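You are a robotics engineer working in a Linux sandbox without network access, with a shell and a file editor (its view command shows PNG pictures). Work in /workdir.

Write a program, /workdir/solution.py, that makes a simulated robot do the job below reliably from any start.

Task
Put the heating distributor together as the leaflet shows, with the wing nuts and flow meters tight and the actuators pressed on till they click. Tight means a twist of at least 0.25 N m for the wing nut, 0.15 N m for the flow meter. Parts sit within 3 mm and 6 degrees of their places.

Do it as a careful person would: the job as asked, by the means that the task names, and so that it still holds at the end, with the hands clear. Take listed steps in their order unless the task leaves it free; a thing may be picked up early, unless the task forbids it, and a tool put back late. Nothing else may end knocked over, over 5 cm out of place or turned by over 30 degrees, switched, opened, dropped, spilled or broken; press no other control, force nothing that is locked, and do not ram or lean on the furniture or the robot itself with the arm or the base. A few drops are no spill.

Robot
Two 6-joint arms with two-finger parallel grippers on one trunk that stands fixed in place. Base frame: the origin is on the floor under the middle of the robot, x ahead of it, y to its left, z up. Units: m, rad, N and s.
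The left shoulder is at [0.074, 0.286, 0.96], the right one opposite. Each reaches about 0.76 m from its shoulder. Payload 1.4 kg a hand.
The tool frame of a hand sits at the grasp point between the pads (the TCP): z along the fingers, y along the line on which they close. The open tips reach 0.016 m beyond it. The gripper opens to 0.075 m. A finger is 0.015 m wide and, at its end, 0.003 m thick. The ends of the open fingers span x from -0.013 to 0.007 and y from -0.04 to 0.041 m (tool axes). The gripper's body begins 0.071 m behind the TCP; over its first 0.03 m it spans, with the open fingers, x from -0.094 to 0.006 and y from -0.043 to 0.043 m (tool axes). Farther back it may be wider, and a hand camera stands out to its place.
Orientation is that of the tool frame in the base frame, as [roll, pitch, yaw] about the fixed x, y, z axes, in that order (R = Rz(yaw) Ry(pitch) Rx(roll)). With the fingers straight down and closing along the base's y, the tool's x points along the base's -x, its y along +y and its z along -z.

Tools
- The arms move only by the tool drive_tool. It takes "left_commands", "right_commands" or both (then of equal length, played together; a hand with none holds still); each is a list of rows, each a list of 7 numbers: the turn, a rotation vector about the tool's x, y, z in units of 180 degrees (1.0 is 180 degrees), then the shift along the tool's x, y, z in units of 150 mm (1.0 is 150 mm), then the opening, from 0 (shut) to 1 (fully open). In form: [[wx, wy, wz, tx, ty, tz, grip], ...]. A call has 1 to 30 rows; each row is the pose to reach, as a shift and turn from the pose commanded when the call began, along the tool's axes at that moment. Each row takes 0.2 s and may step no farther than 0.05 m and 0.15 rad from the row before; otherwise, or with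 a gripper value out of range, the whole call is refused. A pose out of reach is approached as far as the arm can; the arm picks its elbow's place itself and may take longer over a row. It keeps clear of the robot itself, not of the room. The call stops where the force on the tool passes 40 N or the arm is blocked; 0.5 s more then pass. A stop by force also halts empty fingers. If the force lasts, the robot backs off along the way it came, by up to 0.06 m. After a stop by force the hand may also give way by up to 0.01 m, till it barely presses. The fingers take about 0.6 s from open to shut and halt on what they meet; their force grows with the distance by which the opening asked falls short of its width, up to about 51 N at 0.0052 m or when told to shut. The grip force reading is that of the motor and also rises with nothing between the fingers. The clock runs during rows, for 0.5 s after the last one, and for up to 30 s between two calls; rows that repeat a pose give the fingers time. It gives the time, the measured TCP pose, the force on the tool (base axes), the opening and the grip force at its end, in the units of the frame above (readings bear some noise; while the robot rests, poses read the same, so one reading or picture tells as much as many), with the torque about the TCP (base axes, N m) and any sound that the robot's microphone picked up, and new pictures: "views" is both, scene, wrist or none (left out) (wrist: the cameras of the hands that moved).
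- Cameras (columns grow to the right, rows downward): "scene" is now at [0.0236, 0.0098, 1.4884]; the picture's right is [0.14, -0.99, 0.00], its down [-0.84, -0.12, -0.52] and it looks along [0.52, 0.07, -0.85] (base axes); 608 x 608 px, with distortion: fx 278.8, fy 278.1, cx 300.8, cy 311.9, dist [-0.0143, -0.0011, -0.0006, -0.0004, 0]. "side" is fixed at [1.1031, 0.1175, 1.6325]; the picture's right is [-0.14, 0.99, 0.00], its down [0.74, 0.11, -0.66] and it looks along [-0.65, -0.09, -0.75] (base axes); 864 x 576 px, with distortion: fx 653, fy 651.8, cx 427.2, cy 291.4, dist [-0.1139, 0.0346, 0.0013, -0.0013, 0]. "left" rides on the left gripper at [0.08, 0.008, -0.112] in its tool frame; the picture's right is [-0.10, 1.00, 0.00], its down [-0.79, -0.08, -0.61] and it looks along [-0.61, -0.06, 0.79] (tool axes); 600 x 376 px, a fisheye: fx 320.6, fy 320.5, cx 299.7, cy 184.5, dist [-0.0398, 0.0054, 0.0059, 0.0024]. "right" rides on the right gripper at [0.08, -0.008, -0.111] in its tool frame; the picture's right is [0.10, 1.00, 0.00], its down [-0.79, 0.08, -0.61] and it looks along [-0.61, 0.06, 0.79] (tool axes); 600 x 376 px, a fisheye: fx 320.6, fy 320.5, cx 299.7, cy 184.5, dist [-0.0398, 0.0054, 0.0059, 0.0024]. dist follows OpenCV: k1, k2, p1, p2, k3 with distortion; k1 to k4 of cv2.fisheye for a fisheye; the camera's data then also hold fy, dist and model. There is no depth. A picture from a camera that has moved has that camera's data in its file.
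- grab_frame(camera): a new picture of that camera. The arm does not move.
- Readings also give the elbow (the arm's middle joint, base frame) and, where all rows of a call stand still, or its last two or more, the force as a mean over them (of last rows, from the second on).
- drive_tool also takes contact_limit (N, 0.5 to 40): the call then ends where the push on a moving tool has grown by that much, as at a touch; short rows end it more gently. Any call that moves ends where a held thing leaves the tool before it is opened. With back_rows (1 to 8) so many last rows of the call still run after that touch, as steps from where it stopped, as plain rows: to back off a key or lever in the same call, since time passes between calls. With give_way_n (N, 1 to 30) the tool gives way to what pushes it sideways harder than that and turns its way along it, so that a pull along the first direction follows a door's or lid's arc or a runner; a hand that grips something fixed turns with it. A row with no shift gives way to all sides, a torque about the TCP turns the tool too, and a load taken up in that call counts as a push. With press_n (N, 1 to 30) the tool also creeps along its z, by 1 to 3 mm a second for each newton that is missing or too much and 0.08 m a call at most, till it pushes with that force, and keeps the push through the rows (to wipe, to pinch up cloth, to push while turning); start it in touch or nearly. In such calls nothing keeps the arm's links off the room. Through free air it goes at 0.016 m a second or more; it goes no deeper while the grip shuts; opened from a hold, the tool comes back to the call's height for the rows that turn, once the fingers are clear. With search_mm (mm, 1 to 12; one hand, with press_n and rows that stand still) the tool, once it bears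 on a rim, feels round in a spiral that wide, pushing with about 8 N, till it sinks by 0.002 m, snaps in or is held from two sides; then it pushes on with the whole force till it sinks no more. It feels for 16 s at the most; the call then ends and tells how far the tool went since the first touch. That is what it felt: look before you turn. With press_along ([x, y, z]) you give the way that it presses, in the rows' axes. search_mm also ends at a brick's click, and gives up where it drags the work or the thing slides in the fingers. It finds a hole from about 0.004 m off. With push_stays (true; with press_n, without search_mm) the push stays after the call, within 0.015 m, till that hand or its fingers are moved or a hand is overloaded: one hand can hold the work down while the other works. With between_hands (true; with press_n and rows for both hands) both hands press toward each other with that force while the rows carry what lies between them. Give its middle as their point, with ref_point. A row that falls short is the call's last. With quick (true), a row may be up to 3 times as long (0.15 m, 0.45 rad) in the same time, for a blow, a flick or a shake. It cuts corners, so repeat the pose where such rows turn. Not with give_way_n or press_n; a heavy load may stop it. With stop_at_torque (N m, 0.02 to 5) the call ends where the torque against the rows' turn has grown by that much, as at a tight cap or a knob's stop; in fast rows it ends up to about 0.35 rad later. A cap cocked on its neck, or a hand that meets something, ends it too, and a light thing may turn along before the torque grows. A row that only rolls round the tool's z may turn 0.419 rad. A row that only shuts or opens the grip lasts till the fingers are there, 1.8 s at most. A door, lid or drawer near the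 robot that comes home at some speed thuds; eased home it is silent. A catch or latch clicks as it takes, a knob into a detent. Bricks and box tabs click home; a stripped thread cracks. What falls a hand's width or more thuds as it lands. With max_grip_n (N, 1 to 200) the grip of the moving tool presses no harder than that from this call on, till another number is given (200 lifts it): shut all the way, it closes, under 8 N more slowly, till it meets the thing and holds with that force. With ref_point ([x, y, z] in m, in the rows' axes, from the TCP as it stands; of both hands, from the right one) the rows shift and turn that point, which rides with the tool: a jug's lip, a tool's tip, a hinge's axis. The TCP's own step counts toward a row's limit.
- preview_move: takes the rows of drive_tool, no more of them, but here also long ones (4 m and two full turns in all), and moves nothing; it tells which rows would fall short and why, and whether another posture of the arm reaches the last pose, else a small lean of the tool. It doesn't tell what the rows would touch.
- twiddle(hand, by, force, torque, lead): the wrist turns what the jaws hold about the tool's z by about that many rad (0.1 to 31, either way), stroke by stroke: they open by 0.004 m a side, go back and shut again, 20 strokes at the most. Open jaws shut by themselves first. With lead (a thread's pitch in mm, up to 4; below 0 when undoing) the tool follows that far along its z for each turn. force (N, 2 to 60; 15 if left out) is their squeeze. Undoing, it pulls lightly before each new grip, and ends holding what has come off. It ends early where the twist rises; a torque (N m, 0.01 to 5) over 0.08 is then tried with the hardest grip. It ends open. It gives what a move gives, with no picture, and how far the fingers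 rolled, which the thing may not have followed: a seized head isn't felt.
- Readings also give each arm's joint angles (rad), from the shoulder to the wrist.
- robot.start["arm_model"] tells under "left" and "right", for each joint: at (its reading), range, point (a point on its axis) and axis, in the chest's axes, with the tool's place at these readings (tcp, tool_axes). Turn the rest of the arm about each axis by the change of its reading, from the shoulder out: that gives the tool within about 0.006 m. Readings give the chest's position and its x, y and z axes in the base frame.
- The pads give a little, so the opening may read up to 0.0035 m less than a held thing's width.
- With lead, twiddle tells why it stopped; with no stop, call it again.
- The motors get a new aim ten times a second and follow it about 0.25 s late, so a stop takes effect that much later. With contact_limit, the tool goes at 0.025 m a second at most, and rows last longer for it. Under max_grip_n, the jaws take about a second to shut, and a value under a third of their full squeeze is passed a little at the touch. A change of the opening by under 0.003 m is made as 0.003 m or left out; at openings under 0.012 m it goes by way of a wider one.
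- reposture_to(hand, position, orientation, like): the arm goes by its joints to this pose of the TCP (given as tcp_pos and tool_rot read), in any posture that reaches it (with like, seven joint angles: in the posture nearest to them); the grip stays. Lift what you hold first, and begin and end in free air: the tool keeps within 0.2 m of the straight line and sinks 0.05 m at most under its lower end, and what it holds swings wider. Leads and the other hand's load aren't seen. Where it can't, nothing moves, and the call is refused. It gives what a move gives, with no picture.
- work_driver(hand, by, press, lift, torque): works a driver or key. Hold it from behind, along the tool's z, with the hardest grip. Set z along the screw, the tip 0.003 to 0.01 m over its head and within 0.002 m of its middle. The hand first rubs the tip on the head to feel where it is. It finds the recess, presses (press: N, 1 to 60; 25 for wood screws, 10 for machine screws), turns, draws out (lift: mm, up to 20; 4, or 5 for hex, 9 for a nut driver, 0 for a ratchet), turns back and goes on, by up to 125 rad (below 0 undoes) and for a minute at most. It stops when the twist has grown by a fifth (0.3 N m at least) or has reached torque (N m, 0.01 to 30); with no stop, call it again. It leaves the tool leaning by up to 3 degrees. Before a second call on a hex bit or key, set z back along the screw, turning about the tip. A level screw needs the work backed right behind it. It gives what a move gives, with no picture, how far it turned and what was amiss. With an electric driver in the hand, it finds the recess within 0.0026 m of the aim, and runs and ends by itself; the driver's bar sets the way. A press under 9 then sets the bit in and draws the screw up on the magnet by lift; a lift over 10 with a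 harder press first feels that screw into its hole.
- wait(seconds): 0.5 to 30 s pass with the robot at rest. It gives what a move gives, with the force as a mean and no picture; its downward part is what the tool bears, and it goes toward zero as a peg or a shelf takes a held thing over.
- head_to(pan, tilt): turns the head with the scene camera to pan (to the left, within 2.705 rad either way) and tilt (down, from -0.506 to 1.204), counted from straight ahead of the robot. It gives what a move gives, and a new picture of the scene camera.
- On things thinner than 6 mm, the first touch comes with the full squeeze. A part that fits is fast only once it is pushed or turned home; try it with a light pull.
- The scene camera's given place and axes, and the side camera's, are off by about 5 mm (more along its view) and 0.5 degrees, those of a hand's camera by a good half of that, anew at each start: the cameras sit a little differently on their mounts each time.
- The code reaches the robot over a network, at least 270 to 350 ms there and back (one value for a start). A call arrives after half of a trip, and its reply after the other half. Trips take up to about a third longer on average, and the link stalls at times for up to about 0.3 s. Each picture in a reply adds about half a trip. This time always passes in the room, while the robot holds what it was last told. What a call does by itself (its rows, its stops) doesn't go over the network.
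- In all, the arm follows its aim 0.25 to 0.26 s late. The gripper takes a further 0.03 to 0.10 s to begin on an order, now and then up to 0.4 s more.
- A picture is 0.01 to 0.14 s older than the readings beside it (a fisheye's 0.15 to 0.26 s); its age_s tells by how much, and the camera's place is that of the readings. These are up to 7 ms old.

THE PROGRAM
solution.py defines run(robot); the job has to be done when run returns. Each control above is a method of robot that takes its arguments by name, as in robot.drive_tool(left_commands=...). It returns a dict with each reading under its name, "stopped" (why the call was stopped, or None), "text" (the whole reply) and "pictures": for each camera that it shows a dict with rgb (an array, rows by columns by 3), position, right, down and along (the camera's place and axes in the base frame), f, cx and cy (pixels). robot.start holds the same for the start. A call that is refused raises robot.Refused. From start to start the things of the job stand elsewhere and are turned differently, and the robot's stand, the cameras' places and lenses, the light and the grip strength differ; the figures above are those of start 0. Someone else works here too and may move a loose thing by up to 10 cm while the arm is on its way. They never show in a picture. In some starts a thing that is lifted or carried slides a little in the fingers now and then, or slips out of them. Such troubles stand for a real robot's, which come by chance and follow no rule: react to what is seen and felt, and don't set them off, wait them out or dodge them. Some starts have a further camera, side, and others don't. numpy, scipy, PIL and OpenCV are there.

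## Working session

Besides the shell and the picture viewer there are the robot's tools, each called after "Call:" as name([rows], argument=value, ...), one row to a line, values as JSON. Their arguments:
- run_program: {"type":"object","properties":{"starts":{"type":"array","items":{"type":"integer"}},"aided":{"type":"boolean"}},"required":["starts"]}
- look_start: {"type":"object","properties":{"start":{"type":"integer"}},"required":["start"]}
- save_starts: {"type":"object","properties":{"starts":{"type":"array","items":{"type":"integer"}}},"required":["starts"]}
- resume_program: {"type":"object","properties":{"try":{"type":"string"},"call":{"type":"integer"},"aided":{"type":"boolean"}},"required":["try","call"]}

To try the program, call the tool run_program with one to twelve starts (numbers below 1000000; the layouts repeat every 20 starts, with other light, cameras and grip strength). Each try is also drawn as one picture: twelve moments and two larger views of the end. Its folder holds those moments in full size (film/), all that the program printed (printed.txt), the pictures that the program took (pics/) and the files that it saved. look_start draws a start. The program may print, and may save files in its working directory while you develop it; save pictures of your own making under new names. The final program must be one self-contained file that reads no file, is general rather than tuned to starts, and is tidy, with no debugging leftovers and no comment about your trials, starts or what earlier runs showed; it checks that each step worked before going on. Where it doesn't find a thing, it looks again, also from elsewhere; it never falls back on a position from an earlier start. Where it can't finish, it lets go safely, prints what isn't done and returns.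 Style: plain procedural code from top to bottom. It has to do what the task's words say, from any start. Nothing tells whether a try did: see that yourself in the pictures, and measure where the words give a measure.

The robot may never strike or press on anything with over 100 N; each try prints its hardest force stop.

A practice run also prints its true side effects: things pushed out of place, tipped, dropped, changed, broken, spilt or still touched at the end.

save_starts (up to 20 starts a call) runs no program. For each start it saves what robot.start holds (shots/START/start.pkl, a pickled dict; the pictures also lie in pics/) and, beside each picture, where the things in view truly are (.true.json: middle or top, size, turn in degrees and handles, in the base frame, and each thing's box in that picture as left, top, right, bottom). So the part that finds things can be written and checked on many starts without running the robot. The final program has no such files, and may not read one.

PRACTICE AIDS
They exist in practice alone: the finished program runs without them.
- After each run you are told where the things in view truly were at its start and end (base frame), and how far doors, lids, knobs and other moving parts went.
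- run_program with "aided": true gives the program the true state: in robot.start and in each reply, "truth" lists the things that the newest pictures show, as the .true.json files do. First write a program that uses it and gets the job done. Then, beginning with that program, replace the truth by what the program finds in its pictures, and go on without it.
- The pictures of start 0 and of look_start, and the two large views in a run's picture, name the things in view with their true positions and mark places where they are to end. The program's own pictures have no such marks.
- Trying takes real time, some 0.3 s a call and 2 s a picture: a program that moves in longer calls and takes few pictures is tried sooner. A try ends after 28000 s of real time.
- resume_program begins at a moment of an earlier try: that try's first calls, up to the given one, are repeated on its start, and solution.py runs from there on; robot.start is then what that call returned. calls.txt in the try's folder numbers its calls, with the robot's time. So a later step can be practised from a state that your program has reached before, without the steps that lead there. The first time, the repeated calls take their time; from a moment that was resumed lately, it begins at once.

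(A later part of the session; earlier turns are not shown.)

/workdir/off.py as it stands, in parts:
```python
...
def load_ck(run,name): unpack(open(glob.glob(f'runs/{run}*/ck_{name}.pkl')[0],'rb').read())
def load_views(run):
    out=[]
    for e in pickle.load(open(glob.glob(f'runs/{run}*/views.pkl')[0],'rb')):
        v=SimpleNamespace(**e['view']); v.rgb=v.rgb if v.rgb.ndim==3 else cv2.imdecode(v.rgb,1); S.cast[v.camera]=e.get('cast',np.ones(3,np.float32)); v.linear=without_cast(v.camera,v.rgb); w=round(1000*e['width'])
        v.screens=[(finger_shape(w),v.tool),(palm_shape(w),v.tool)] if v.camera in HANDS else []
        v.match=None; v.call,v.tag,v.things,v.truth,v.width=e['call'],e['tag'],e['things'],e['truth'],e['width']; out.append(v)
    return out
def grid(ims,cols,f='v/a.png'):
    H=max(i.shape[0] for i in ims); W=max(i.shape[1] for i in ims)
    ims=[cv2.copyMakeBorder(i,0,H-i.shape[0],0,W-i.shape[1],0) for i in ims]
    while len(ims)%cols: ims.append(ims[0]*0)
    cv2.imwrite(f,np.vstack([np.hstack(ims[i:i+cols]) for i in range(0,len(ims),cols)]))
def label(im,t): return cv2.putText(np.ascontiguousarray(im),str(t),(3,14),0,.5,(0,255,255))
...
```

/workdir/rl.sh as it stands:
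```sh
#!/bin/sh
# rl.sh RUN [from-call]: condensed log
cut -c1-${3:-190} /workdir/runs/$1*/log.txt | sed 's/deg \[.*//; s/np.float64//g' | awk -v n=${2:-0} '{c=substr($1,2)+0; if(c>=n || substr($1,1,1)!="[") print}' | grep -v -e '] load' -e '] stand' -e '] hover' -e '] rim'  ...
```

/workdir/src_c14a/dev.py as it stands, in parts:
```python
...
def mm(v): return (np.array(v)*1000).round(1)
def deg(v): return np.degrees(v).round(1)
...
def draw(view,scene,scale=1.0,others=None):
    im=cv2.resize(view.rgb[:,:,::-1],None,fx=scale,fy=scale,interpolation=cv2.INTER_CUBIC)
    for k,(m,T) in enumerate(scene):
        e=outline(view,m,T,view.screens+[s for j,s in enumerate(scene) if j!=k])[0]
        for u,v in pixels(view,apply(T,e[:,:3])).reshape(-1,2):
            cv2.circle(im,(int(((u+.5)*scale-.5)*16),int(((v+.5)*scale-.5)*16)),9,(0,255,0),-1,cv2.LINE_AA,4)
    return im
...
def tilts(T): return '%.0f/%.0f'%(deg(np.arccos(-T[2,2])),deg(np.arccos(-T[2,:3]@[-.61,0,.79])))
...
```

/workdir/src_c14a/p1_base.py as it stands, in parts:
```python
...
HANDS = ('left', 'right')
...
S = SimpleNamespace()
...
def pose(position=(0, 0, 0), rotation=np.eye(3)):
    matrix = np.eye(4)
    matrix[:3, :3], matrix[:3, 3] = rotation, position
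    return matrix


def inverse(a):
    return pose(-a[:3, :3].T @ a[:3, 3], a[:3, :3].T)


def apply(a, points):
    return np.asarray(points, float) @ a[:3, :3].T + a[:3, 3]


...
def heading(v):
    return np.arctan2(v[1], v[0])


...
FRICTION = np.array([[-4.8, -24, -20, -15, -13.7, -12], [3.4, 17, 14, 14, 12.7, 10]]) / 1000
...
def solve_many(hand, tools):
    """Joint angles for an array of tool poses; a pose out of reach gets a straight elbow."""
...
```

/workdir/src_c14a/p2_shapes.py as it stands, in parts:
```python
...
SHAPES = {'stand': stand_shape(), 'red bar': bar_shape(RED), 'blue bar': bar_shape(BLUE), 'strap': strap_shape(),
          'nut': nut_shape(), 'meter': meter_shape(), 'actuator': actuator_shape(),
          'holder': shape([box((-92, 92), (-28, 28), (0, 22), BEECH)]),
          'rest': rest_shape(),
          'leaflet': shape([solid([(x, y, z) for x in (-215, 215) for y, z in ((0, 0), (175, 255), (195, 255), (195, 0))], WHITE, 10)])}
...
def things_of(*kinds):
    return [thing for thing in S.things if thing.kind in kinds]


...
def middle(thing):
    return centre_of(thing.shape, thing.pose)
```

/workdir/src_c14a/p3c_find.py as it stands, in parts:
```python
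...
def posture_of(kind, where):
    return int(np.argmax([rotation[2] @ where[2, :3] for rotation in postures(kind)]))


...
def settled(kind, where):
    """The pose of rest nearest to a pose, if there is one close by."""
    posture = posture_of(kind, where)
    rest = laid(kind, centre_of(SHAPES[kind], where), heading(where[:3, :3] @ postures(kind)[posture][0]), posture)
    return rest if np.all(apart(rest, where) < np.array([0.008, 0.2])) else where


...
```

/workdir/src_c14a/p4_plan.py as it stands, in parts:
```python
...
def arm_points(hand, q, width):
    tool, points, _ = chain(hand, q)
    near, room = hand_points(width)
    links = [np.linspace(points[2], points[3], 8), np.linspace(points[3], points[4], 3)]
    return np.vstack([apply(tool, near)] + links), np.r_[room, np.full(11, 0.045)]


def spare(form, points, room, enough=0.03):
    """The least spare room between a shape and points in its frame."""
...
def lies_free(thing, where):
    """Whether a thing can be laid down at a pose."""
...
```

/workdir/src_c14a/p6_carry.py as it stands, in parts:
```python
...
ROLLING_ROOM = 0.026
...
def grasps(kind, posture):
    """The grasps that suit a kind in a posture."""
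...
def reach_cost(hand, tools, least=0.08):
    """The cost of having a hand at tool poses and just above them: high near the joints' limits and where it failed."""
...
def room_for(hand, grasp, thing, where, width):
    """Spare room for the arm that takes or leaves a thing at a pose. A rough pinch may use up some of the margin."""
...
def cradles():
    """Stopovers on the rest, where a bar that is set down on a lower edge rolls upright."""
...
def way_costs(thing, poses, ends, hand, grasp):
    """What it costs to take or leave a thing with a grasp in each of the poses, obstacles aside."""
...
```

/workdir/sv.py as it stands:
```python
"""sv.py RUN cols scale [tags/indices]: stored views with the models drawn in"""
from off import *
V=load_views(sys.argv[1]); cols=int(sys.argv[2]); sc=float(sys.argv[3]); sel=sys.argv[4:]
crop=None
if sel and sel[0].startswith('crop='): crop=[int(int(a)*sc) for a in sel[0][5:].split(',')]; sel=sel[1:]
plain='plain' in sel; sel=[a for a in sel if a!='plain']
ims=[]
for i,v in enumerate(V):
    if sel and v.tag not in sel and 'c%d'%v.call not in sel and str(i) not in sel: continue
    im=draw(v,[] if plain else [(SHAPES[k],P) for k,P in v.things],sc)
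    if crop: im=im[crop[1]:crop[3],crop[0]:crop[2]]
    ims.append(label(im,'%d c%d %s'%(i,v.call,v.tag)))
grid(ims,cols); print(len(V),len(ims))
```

```bash
cd /workdir && python3 sv.py 055_start619 3 1 c130 c176 c300 c310 c330 c371 2>&1 | tail -3; cat > t.py <<'E'
exec(open("off.py").read())
for n in ('cal','red1','blue1','strap1'):
    load_ck('055_start619',n)
    for h in HANDS:
        a=S.arm[h]; print(n,h,'lag',mm(a.lag).tolist(),'off',mm(a.offset),'adrift',a.adrift)
print(mm(FRICTION))
E
OMP_NUM_THREADS=1 python3 t.py | cut -c1-220
```

```text
99 6
cal left lag [[-6.9, -19.8, -21.9, -19.8, -6.4, -2.4], [4.4, 21.2, 10.7, 10.1, 8.9, 7.1]] off [ 1.8  7.1 -2.8 55.5 -2.7 -4.2] adrift False
cal right lag [[-5.1, -17.7, -20.4, -13.2, -7.9, -6.6], [5.3, 23.9, 10.2, 10.3, 4.9, 6.1]] off [-10.4   8.2  -0.9  16.7 -31.3 -59.9] adrift False
red1 left lag [[-5.0, -25.9, -11.0, -13.3, -9.4, -4.3], [7.3, 30.2, 16.9, 19.0, 14.5, 9.7]] off [ 1.8  7.1 -2.8 55.5 -2.7 -4.2] adrift False
red1 right lag [[-7.8, -25.7, -20.9, -25.1, -14.3, -11.2], [5.2, 21.5, 14.2, 10.1, 15.9, 8.4]] off [-10.4   8.2  -0.9  16.7 -31.3 -59.9] adrift False
blue1 left lag [[-4.7, -26.5, -23.5, -16.6, -5.9, -17.3], [7.5, 23.0, 12.4, 22.5, 4.9, 8.1]] off [ 1.8  7.1 -2.8 55.5 -2.7 -4.2] adrift False
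blue1 right lag [[-7.8, -25.7, -20.9, -25.1, -14.3, -11.2], [5.2, 21.5, 14.2, 10.1, 15.9, 8.4]] off [-10.4   8.2  -0.9  16.7 -31.3 -59.9] adrift False
strap1 left lag [[-6.7, -34.5, -31.5, -0.6, -13.9, -17.3], [15.5, 31.0, 4.4, 22.5, -3.1, 8.1]] off [ 1.8  7.1 -2.8 55.5 -2.7 -4.2] adrift False
strap1 right lag [[-4.8, -26.8, -13.6, -25.7, -13.0, -9.8], [17.4, 7.5, 11.1, 17.7, 22.0, 15.0]] off [-10.4   8.2  -0.9  16.7 -31.3 -59.9] adrift False
[[ -4.8 -24.  -20.  -15.  -13.7 -12. ]
 [  3.4  17.   14.   14.   12.7  10. ]]
```

View /workdir/v/a.png

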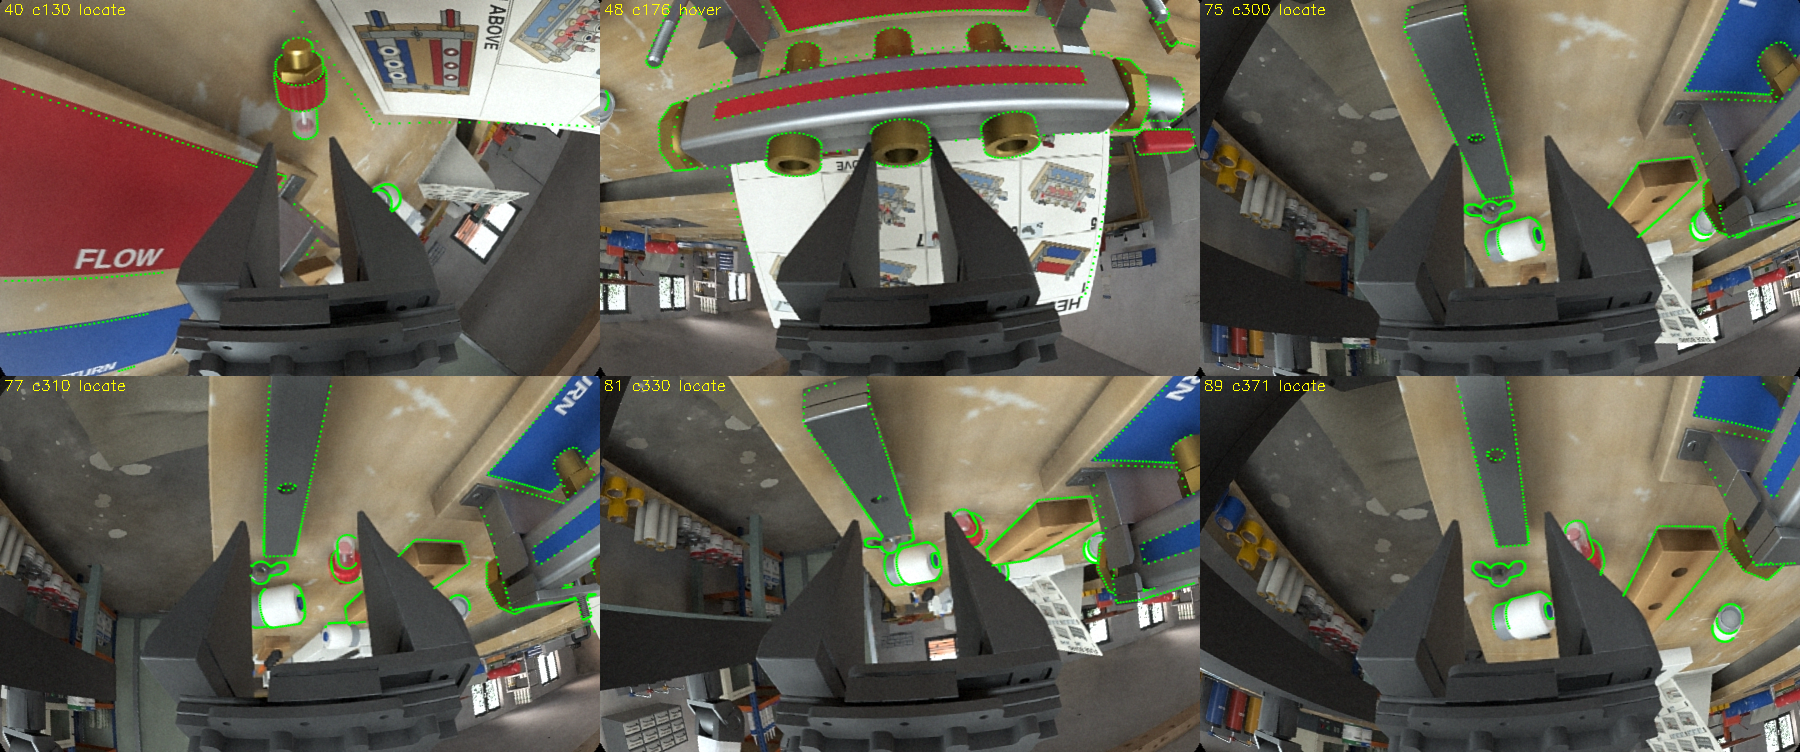

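```bash
cd /workdir && ./rl.sh 055_start613 50 170 | head -50; python3 sv.py 055_start613 1 1 2>&1 | tail -1; ls runs/055_start613/film
```

```text
[51 t167] locate actuator 0.97 0.88 140 0 [ 1.9 -0.1 -0. ] mm [-0.   0.1  2.9] deg
[51 t167] locate holder 0.55 0.67 88 0 [ 3.7  0.5 -0.6] mm [ 0.4 -0.   3.1] deg
[53 t172] locate meter 0.83 0.80 102 0 [-2.6 -0.4  0.4] mm [-0.  -0.  -0.4] deg
[53 t172] locate strap 0.84 0.85 127 0 [-1.9 -2.2  0.5] mm [0.  0.1 0.1] deg
[55 t177] locate strap 0.83 0.90 130 0 [-0.8 -0.1 -0.1] mm [-0.1  0.1  0.1] deg
[57 t182] locate red bar 0.66 0.56 190 0 [-8.4 -2.2  9.9] mm [0.2 0.1 0.2] deg
[57 t182] rest 0.65 44 [-3.8  0.3 -0.1] mm [-0.   0.  -1.2] deg
[57 t182] locate blue bar 0.84 0.45 340 0 [-8.  -5.3 10.9] mm [0.4 0.3 0.3] deg
[57 t182] checkpoint cal
[59 t188] aside actuator right False [ 0.5727 -0.1131  0.7601]
[62 t202] track actuator 0.96 0.86 146 shown 1.00 0 [-0.1 -0.3 -1. ] mm [-0.1 -0.3  0. ] deg
[64 t206] track actuator 0.94 0.87 139 shown 1.00 0 [-0.1 -0.4 -1. ] mm [-0.1 -0.3  0.1] deg
[66 t210] at grasp [ 0.  -0.9 -0.8] mm [0.2 0.4 0.1] deg
[67 t212] closed 0.039 36.8 ([-0.1, 1.1, 0.3], [-0.03, 0.02, 0.0])
[72 t223]   lower 1 3.5 [-5.9, -2.9, 3.7]
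[75 t229] laid ([0.548, -0.098, 0.76], 60.0, 90)
[77 t234] locate actuator 0.92 0.87 133 0 [-1.1  1.  -0.9] mm [0.1 0.  0.1] deg
[77 t234] locate meter 0.88 0.66 98 0 [ 1.2 -0.1  1. ] mm [-0.  -0.  -0.2] deg
[79 t241] plan red bar left 1  0.034 [-12.   0.   7.]  20/58 -> 20/58 [0.5683 0.2117 0.807 ] 5.2
[81 t249] track red bar 0.83 0.36 210 shown 0.75 0 [-0.2 -0.4  0.6] mm [ 0.9  0.1 -0.2] deg
[83 t252] track red bar 0.86 0.33 198 shown 0.73 0 [ 0.1 -0.3  0.3] mm [ 0.6 -0.  -0.2] deg
[84 t255] at grasp [-0.5 -0.5 -1.2] mm [-0.  -0.   0.1] deg
[85 t257] closed 0.0338 52.6 ([0.6, 0.1, 0.4], [-0.05, 0.05, -0.03])
[88 t259]    >> drive_tool {} stopped in row 11 (left hand): the held thing left the tool; the commanded pose is now the measured one | 
[89 t265] SETBACK the red bar slipped from the fingers 
[92 t272] stock: gone red bar [0.5499 0.3246 0.7774] ([0.563, 0.399, 0.782], -34.0, 106)
[94 t281] locate red bar 0.03 -0.28 8 0 [-0.3  0.1  0. ] mm [-0.1 -0.1  3.2] deg
[94 t281] rest 0.24 17 [6.1 3.3 0.1] mm [-0.   0.  -0.2] deg
[96 t289] locate red bar 0.03 -0.21 9 0 [-0.7 -0.8 -0.2] mm [-0.3 -0.3  3.2] deg
[99 t303] locate red bar 0.03 -0.15 6 0 [-1.8 -0.6 -0. ] mm [ 0.2 -0.4  2.9] deg
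[104 t325] locate red bar 0.32 0.40 109 2 [-2.8  1.3 -0.8] mm [ 0.5  0.7 -0.3] deg
[104 t325] rest 0.39 25 [0.8 0.4 0. ] mm [-0.   0.  -0.1] deg
[106 t333] locate red bar 0.12 0.33 38 2 [-2.1 -4.1 -0.7] mm [ 1.2  0.7 -0.9] deg
[106 t333] rest 0.57 43 [ 0.4 -1.7 -0.1] mm [-0.   0.  -0.1] deg
[109 t347] locate red bar 0.45 0.63 148 2 [-13.8  -9.5   5.5] mm [-4.6  3.3  6.3] deg
[111 t356] locate red bar 0.15 0.46 51 2 [ 6.2  1.7 -4.6] mm [ 4.3 -0.6 -1. ] deg
[111 t356] rest 0.43 21 [-0.2  0.2  0. ] mm [ 0. -0.  0.] deg
[113 t365] locate red bar 0.16 0.33 54 2 [-0.7  5.6 -5.6] mm [ 5.3 -1.8  1.5] deg
[113 t365] rest 0.57 50 [ 1.4  0.4 -0.1] mm [0.  0.  0.2] deg
[116 t378] locate red bar 0.43 0.53 138 2 [ 0.5  0.4 -6.6] mm [ 2.7  1.1 -0.7] deg
[116 t378] aside strap left False [0.34 0.3  0.74]
[119 t395] track strap 0.93 0.77 115 shown 0.78 0 [ 1.2 -0.3 -0.5] mm [ 0.2  0.1 -0.1] deg
[121 t398] track strap 0.93 0.72 115 shown 0.81 0 [ 1.6 -0.9 -0.8] mm [ 0.   0.  -0.2] deg
[123 t402] at grasp [-0.2  0.6  0.6] mm [-0.2  0.1 -0.1] deg
[124 t404] closed 0.0216 51.7 ([-0.2, -0.3, -0.2], [0.01, 0.03, 0.01])
[129 t414]   lower 1 3.5 [-3.9, 0.0, 7.1]
[132 t419] laid ([0.336, 0.3, 0.747], 0.0, 0)
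[134 t426] locate strap 0.88 0.91 138 0 [-4.5  0.3  0.2] mm [ 0.2  0.  -0.4] deg
[136 t431] locate red bar 0.40 0.54 123 2 [10.9  2.   2.6] mm [ 0.  -4.  -4.7] deg
[136 t431] rest 0.35 21 [-0.5  0.7 -0. ] mm [ 0.   0.  -0.5] deg
89 89
00_0s.png
01_51s.png
02_91s.png
03_166s.png
04_223s.png
05_289s.png
06_399s.png
07_527s.png
08_655s.png
09_744s.png
10_790s.png
11_878s.png
```

```bash
cd /workdir && ./rl.sh 055_start639 100 150 | grep -v -e '] rest' | awk '/locate/{n++; if(n>3 && $5+0<0.5) next} {print}' | sed -n '1,400p' | grep -n -e 'red bar' -e SETBACK -e aside -e laid | head -90
```

```text
2:[100 t288] aside meter right False [0.398  0.14   0.7531]
8:[119 t336] laid ([0.43, 0.135, 0.753], -90.0, 90)
10:[123 t353] aside meter left True [0.414  0.2477 0.7531]
17:[147 t412] laid ([0.437, 0.229, 0.753], 37.0, 90)
19:[151 t424] plan red bar left 1  0.027 [-0. -1. 35.]  36/73 -> 35/73 [0.6452 0.113  0.807 ] 12.7
20:[153 t433] track red bar 0.67 0.51 324 shown 1.00 0 [ 2.5 -2.9  1. ] mm [ 0.  -0.2  0.2] deg
21:[156 t438] track red bar 0.67 0.50 337 shown 1.00 0 [ 2.3 -2.2  1.9] mm [ 0.1 -0.2  0.2] deg
24:[171 t467] SETBACK the left arm does not get to its goal 
26:[173 t476] SETBACK the red bar slipped from the fingers 
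28:[176 t483] stock: gone red bar [0.468  0.3077 0.7774] ([0.454, 0.235, 0.766], 44.0, 118)
31:[245 t794] plan red bar left 1  0.027 [-0. -6. 33.]  50/88 -> 50/88 [0.6475 0.1124 0.8098] 13.0
32:[249 t812] track red bar 0.05 -0.02 22 shown 0.95 0 [ 0.  -1.7  0.4] mm [ 2.3 -0.8  2.4] deg
33:[249 t812] SETBACK the red bar is not where it was 
34:[251 t818] stock: gone red bar [0.4832 0.324  0.7933] ([0.454, 0.235, 0.766], 44.0, 118)
35:[378 t1390] SETBACK the red bar is nowhere to be seen 
36:[380 t1402] stock: gone red bar [ 0.607  -0.2516  0.7718] ([0.454, 0.235, 0.766], 44.0, 118)
37:[469 t1816] SETBACK the red bar is nowhere to be seen 
38:[614 t2451] aside meter left False [0.368  0.38   0.7531]
44:[628 t2486] laid ([0.397, 0.378, 0.753], -90.0, 90)
46:[708 t2841] plan red bar left 2  0.034 [-30. -13.   0.]  32/70 -> 63/79 [0.5727 0.3778 0.7961] 25.9
47:[710 t2852] track red bar 0.16 0.16 50 shown 0.79 2 [-2.7  2.1  0.2] mm [-0.6 -1.6  1.1] deg
48:[710 t2852] SETBACK the red bar is not where it was 
49:[886 t3658] SETBACK the red bar is nowhere to be seen 
50:[1054 t4447] SETBACK there is no way to take the red bar 
51:[1056 t4459] stock: gone red bar [0.4315 0.3914 0.7067] ([0.454, 0.235, 0.766], 44.0, 118)
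52:[1187 t5037] plan red bar left 2  0.034 [-30. -13.   0.]  32/70 -> 63/79 [0.5744 0.3779 0.7961] 27.2
53:[1189 t5047] track red bar 0.15 0.16 47 shown 0.80 2 [-0.4  4.   0.7] mm [ 0.6 -1.2  2. ] deg
54:[1197 t5058] track red bar 0.16 0.13 44 shown 0.78 2 [-2.4  1.9  1. ] mm [-0.4 -1.1  1.8] deg
59:[1213 t5093] laid ([0.555, 0.364, 0.791], -2.0, 11)
60:[1215 t5097] plan red bar left 1  0.027 [-1. -3. 34.]  45/83 -> 40/78 [0.6475 0.1124 0.8098] 13.7
61:[1217 t5105] track red bar 0.78 0.42 385 shown 0.97 0 [-1.7 -0.8  3.5] mm [10.5 -0.5 -0.3] deg
62:[1220 t5110] track red bar 0.69 0.33 279 shown 0.95 0 [-1.9 -0.8  3.5] mm [10.6 -0.6 -0.2] deg
69:[1246 t5154] PECK red bar 0 [-0. -0.] [1.  0.7] False -5.2 ('true', array([-11.,  14.,  15.]), (-82.0, 1))
73:[1258 t5172] PECK red bar 1 [-0.6 -1.2] [-0.5 -0.9] True -12.3 ('true', array([-19.,   0.,   5.]), (-90.0, 1))
76:[1265 t5184] PLACED red bar 0.77 0.52 356 [-1.   0.1  0.1] [ 0.4 -0.1 -0.1] ([0.645, 0.128, 0.804], -90.0, 0)
77:[1265 t5184] DONE red bar ([0.645, 0.128, 0.804], -90.0, 0)
126:[1407 t5477] laid ([0.425, 0.06, 0.751], 61.0, 0)
152:[1514 t5744] SETBACK the nut does not come tight 
166:[1558 t5891] laid ([0.422, 0.067, 0.751], 58.0, 0)
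221:[1726 t6372] laid ([0.425, 0.255, 0.751], 55.0, 0)
297:[1926 t6941] laid ([0.427, 0.059, 0.753], 149.0, 90)
346:[2053 t7259] laid ([0.432, 0.177, 0.753], 180.0, 90)
392:[2191 t7603] laid ([0.43, -0.062, 0.772], -149.0, 0)
```

```bash
cd /workdir && python3 sv.py 055_start613 3 1 c104 c106 c109 c111 c113 c116 2>&1 | tail -1; cp v/a.png v/b.png;  grep -n -e '>>' -e SETBACK -e hover -e load runs/055_start639/log.txt | head -12 | cut -c1-250; python3 - <<'E'
import cv2,glob
exec(open("off.py").read())
vs=load_views('055_start639')
ims=[label(draw(v,[(SHAPES[k],T) for k,T in v.things if k=='red bar']),'%d %s'%(v.call,v.tag)) for v in vs if 150<v.call<250 and v.camera!='scene']
print(len(ims),[(v.call,v.tag) for v in vs if 150<v.call<250])
sc=[v for v in vs if v.call==176][0]
grid([cv2.resize(sc.rgb[120:420,60:540,::-1],(600,376))]+ims[2:10],3)
E
```

```text
89 6
34:[70 t212] load 0.42 45 [1.  0.3 0.8] mm [ 0.1 -0.5  0.1] deg slid 0.48 45 [-0.5  1.3 -1.8] mm [ 1.   0.  -0.6] deg
35:[73 t223] load 0.3 38 [-0.5  0.6 -0.5] mm [0.1 1.4 0.2] deg slid 0.25 32 [2.5 0.  3.1] mm [-1.3 -5.7 -0.2] deg
70:[113 t318] load 0.75 50 [2.4 0.1 1.4] mm [-0. -0.  0.] deg slid 0.71 53 [-0.4  0.1 -3. ] mm [-0.  -0.1  0.1] deg
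89:[163 t449] load 0.44 208 [0.6 0.8 0.8] mm [-1.4  0.2  0.1] deg slid 0.74 349 [-4.2 -0.9 -0.4] mm [0.  0.7 0.1] deg
91:[166 t458] load 0.76 381 [ 0.4 -3.9 -0.3] mm [ 0.8 -0.1 -0.3] deg slid 0.79 394 [-0.5 -4.1  0.1] mm [-0.7 -0.1 -0.2] deg
92:[166 t458] hover [ -4.    5.6 -24.9] mm [1.6 2.4 0.5] deg ([0.651, 0.121, 0.853], -91.0, 3)
93:[171 t467] SETBACK the left arm does not get to its goal 
94:[172 t467]    >> drive_tool {} stopped in row 30 (left hand): the held thing left the tool; the commanded pose is now the measured one | heard: thud
95:[173 t476] SETBACK the red bar slipped from the fingers 
144:[249 t812] SETBACK the red bar is not where it was 
227:[378 t1390] SETBACK the red bar is nowhere to be seen 
289:[469 t1816] SETBACK the red bar is nowhere to be seen 
18 [(151, 'stock'), (153, 'locate'), (156, 'locate'), (163, 'held'), (166, 'hover'), (176, 'stock'), (178, 'inspect'), (180, 'inspect'), (182, 'inspect'), (184, 'inspect'), (186, 'again'), (188, 'inspect'), (190, 'inspect'), (193, 'inspect'), (195, 'inspect'), (197, 'inspect'), (200, 'inspect'), (205, 'inspect'), (207, 'inspect'), (210, 'inspect'), (249, 'locate')]
```

View /workdir/v/b.png

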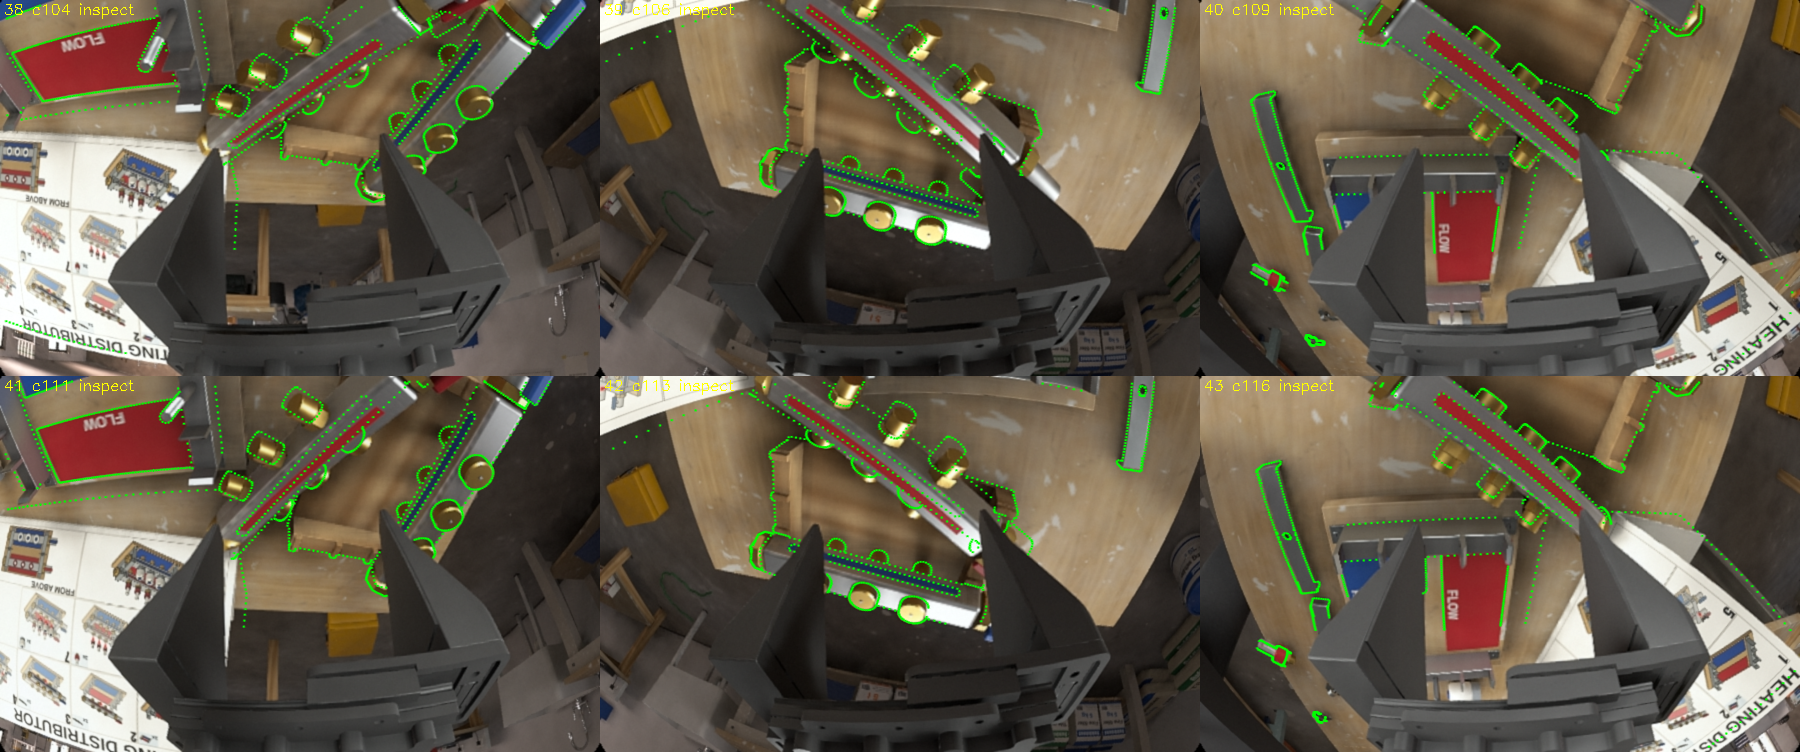

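View /workdir/v/a.png

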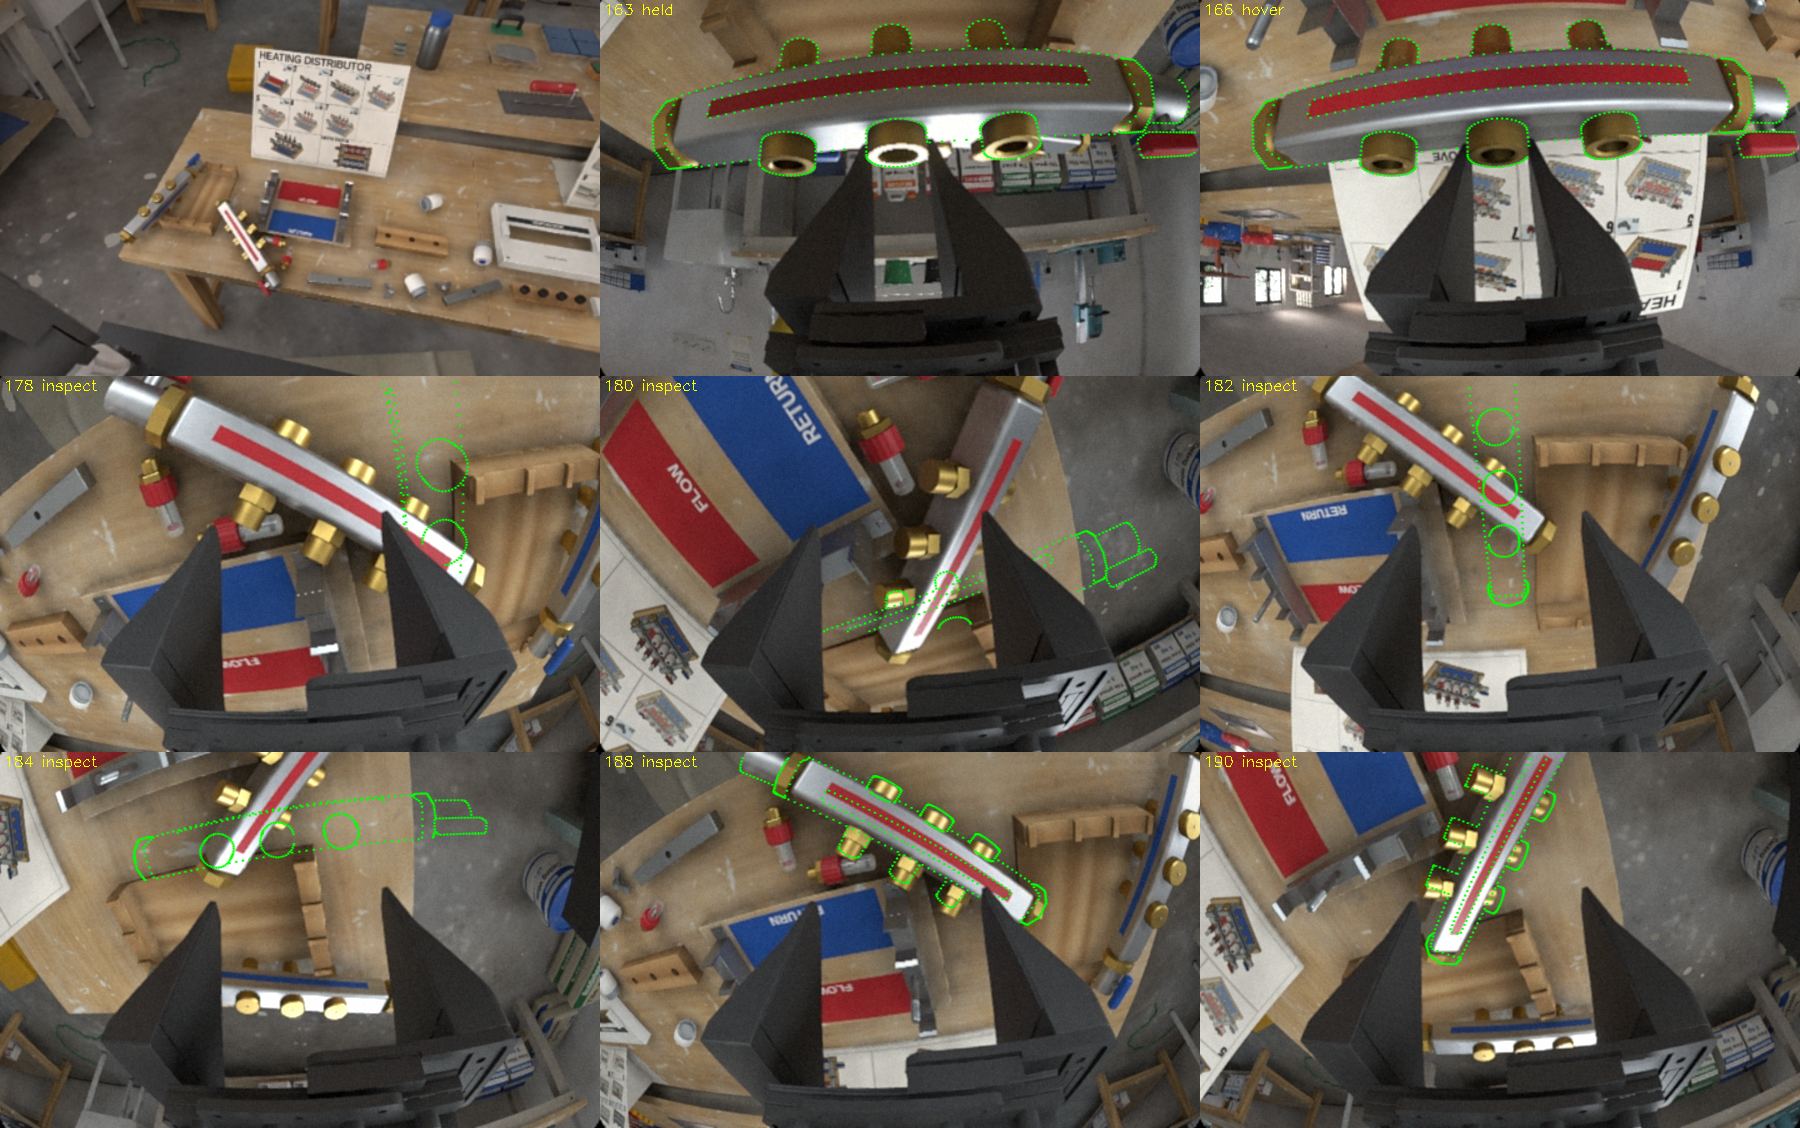

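```bash
cd /workdir && cat > t.py <<'E'
exec(open("off.py").read())
load_ck('055_start613','cal'); vs=load_views('055_start613'); v=[x for x in vs if x.call==116][0]
for t,(k,T) in zip(S.things,v.things): t.pose=T
bar=things_of('red bar')[0]; where=settled(bar.kind,bar.pose); p=posture_of(bar.kind,where)
print(bar.pose.round(3),p, where is bar.pose, middle(bar))
for t in things_of('rest','blue bar','stand','leaflet'): print(t.kind,t.pose[:3,3],deg(heading(t.pose[:3,0])))
for h in ('left',):
  for g in grasps('red bar',p):
    T=where@g.tool; rc=reach_cost(h,T)
    if np.isfinite(rc):
        pts,room=arm_points(h,solve_many(h,T),g.width+.011)
        worst=min((spare(t.shape,apply(inverse(t.pose),pts),room),t.kind) for t in S.things if t is not bar)
        print(h,tilts(T),'x',mm(g.tool[0,3]),'reach %.1f'%rc,'room',mm(room_for(h,g,bar,where,g.width+.011)),mm(worst[0]),worst[1])
stops=cradles()
for s in stops:
    ok=[(tilts(s[0]@g.tool),float(mm(room_for('left',g,bar,s[0],g.width+ROLLING_ROOM)))) for g in grasps('red bar',p) if np.isfinite(way_costs(bar,np.array([where,s[0]]),slice(0,0),'left',g)).all()]
    if ok: print(s[3],round(s[1],1),lies_free(bar,s[0]),ok[:6])
E
OMP_NUM_THREADS=1 python3 t.py 2>&1 | cut -c1-200 | head -60; grep -n "def fit(" -A48 src/p3_vision.py | cut -c1-170; grep -n "def fit_thing" -A10 src/p3_vision.py
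```

```text
[[ 0.837 -0.073  0.543  0.586]
 [-0.546 -0.034  0.837  0.392]
 [-0.042 -0.997 -0.069  0.76 ]
 [ 0.     0.     0.     1.   ]] 2 False [0.5694 0.3985 0.7608]
stand [0.5135 0.2079 0.74  ] -86.0
leaflet [0.6526 0.1142 0.74  ] -86.2
blue bar [0.5913 0.5284 0.7919] -9.3
rest [0.5856 0.4844 0.74  ] -9.5
left 10/48 x -29.0 reach 0.7 room 8.0 12.0 rest
left 15/53 x -29.4 reach 0.2 room 8.0 12.0 rest
left 20/58 x -28.9 reach 0.0 room 8.0 12.0 rest
left 25/63 x -29.4 reach 0.0 room 8.0 12.0 rest
left 30/68 x -29.9 reach 0.0 room 8.0 11.9 rest
left 35/73 x -30.3 reach 0.0 room 8.0 11.9 rest
left 40/78 x -29.8 reach 0.0 room 7.7 7.7 rest
left 45/83 x -29.1 reach 0.0 room 6.9 6.9 rest
('rest', -0.044, 0) 1.4 True [('76/80', -25.4), ('76/81', -25.0), ('77/82', -29.4), ('77/84', -40.9), ('78/85', -42.7), ('78/86', -31.2)]
('rest', -0.044, 0) 1.7 True [('70/77', -10.8), ('71/78', -22.2), ('71/80', -31.8), ('72/81', -37.5), ('73/82', -37.2), ('74/84', -28.0)]
('rest', -0.044, 0) 2.2 True [('65/73', -6.8), ('65/75', -14.1), ('66/77', -23.6), ('67/78', -25.1), ('68/80', -25.6), ('69/83', -20.5)]
('rest', -0.044, 0) 2.8 True [('59/69', -5.3), ('60/72', -3.4), ('61/74', -8.7), ('62/76', -10.5), ('63/79', -10.3), ('65/81', -6.2)]
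('rest', 0.044, 0) 1.4 False [('76/80', -12.0), ('76/81', -9.2), ('77/82', -5.2), ('77/84', -2.7), ('78/85', -1.8), ('78/86', -6.8)]
('rest', 0.044, 0) 1.7 False [('70/77', -3.3), ('71/78', -2.5), ('71/80', -3.2), ('72/81', -3.3), ('73/82', -4.3), ('74/84', -1.1)]
('rest', 0.044, 0) 2.2 False [('65/73', -12.1), ('65/75', -11.9), ('66/77', -11.7), ('67/78', -11.5), ('68/80', -11.4), ('69/83', -1.1)]
('rest', 0.044, 0) 2.8 False [('59/69', -2.0), ('60/72', -1.8), ('61/74', -1.9), ('62/76', -1.8), ('63/79', -1.8), ('65/81', -2.1)]
145:def fit(sightings, guess, doubt, reaches=(10, 7, 5, 3, 2, 2)):
146-    """Refine a pose. A sighting is (view, shape, shape's pose relative to the fitted one, things in the way).
147-
148-    `doubt` is the spread of the guess along and about its own axes; the whole outline may also look a little fat
149-    or lean. Gives the pose, the share and number of outline samples that agree, and the pose's covariance.
150-    """
151-    where, prior = guess, np.diag(1 / np.square([*doubt, 0.7]))
152-    for reach in reaches:
153-        parts = []
154-        for view, form, relative, others in sightings:
155-            motion, off, clear = find_edges(view, form, where @ relative, others, reach)
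156-            pull = motion[:, :3] @ relative[:3, :3].T
157-            turn = motion[:, 3:] @ relative[:3, :3].T + np.cross(relative[:3, 3], pull)
158-            parts.append(np.column_stack([pull, turn, np.ones(len(off)), off, clear]))
159-        parts = np.vstack(parts)
160-        motion, off, clear = parts[:, :7], parts[:, 7], parts[:, 8]
161-        step, strayed = np.zeros(7), np.r_[to_vector(inverse(guess) @ where), 0]
162-        for scale in np.geomspace(reach, max(0.5, reach / 5), 6):
163-            weight = clear / (1 + ((off - motion @ step) / scale) ** 2) ** 2 / max(1, reach / 3) ** 2
164-            information = motion.T @ (motion * weight[:, None]) + prior
165-            step = np.linalg.solve(information, motion.T @ (weight * off) - prior @ strayed)
166-        where = where @ from_vector(step[:6])
167-    hits = ((np.abs(off - motion @ step) < 1) & (clear > 0.2)).sum()
168-    return SimpleNamespace(pose=where, share=hits / max(1, len(off)), hits=hits, spread=np.linalg.inv(information)[:6, :6], fat=step[6])
169-
170-
171-def scene_around(view, *left_out):
172-    """What may hide a thing or lie behind it in a view."""
173-    return view.screens + [(thing.shape, thing.pose) for thing in S.things if thing not in left_out]
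174-
175-
176-def fit_thing(view, thing, doubt, reaches=(10, 7, 5, 3, 2, 2), guess=None):
177-    sighting = (view, thing.shape, np.eye(4), scene_around(view, thing))
178-    return fit([sighting], thing.pose if guess is None else guess, doubt, reaches)
179-
180-
181-def find_rim(view, where, radius, reach):
182-    """Where the rim round a pose's z axis is seen, as a shift along its x and y within `reach`, and how clearly."""
183-    angles = np.linspace(0, 2 * np.pi, 36, endpoint=False)
184-    circle = radius * np.column_stack([np.cos(angles), np.sin(angles), 0 * angles])
185-    shifts = np.stack(np.meshgrid(*[np.arange(-r, r + 1e-6, 0.00025) for r in reach], [0]), -1).reshape(-1, 1, 3)
186-    rim = pixels(view, apply(where, shifts + circle))
187-    normal = unit(np.roll(rim, 1, 1) - np.roll(rim, -1, 1))[..., ::-1] * [1, -1]
188-    shown = np.log(view.linear + 0.003).mean(2)
189-    inner, outer = [cv2.remap(shown, (rim + side * normal).astype(np.float32), None, cv2.INTER_LINEAR) for side in (-1.1, 1.1)]
190-    step = np.abs(ndimage.uniform_filter1d(outer - inner, 3, axis=1, mode='wrap'))
191-    clear = (step / (step + 0.3)).mean(1)
192-    return shifts[clear.argmax(), 0], clear.max()
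193-
176:def fit_thing(view, thing, doubt, reaches=(10, 7, 5, 3, 2, 2), guess=None):
177-    sighting = (view, thing.shape, np.eye(4), scene_around(view, thing))
178-    return fit([sighting], thing.pose if guess is None else guess, doubt, reaches)
179-
180-
181-def find_rim(view, where, radius, reach):
182-    """Where the rim round a pose's z axis is seen, as a shift along its x and y within `reach`, and how clearly."""
183-    angles = np.linspace(0, 2 * np.pi, 36, endpoint=False)
184-    circle = radius * np.column_stack([np.cos(angles), np.sin(angles), 0 * angles])
185-    shifts = np.stack(np.meshgrid(*[np.arange(-r, r + 1e-6, 0.00025) for r in reach], [0]), -1).reshape(-1, 1, 3)
186-    rim = pixels(view, apply(where, shifts + circle))
```

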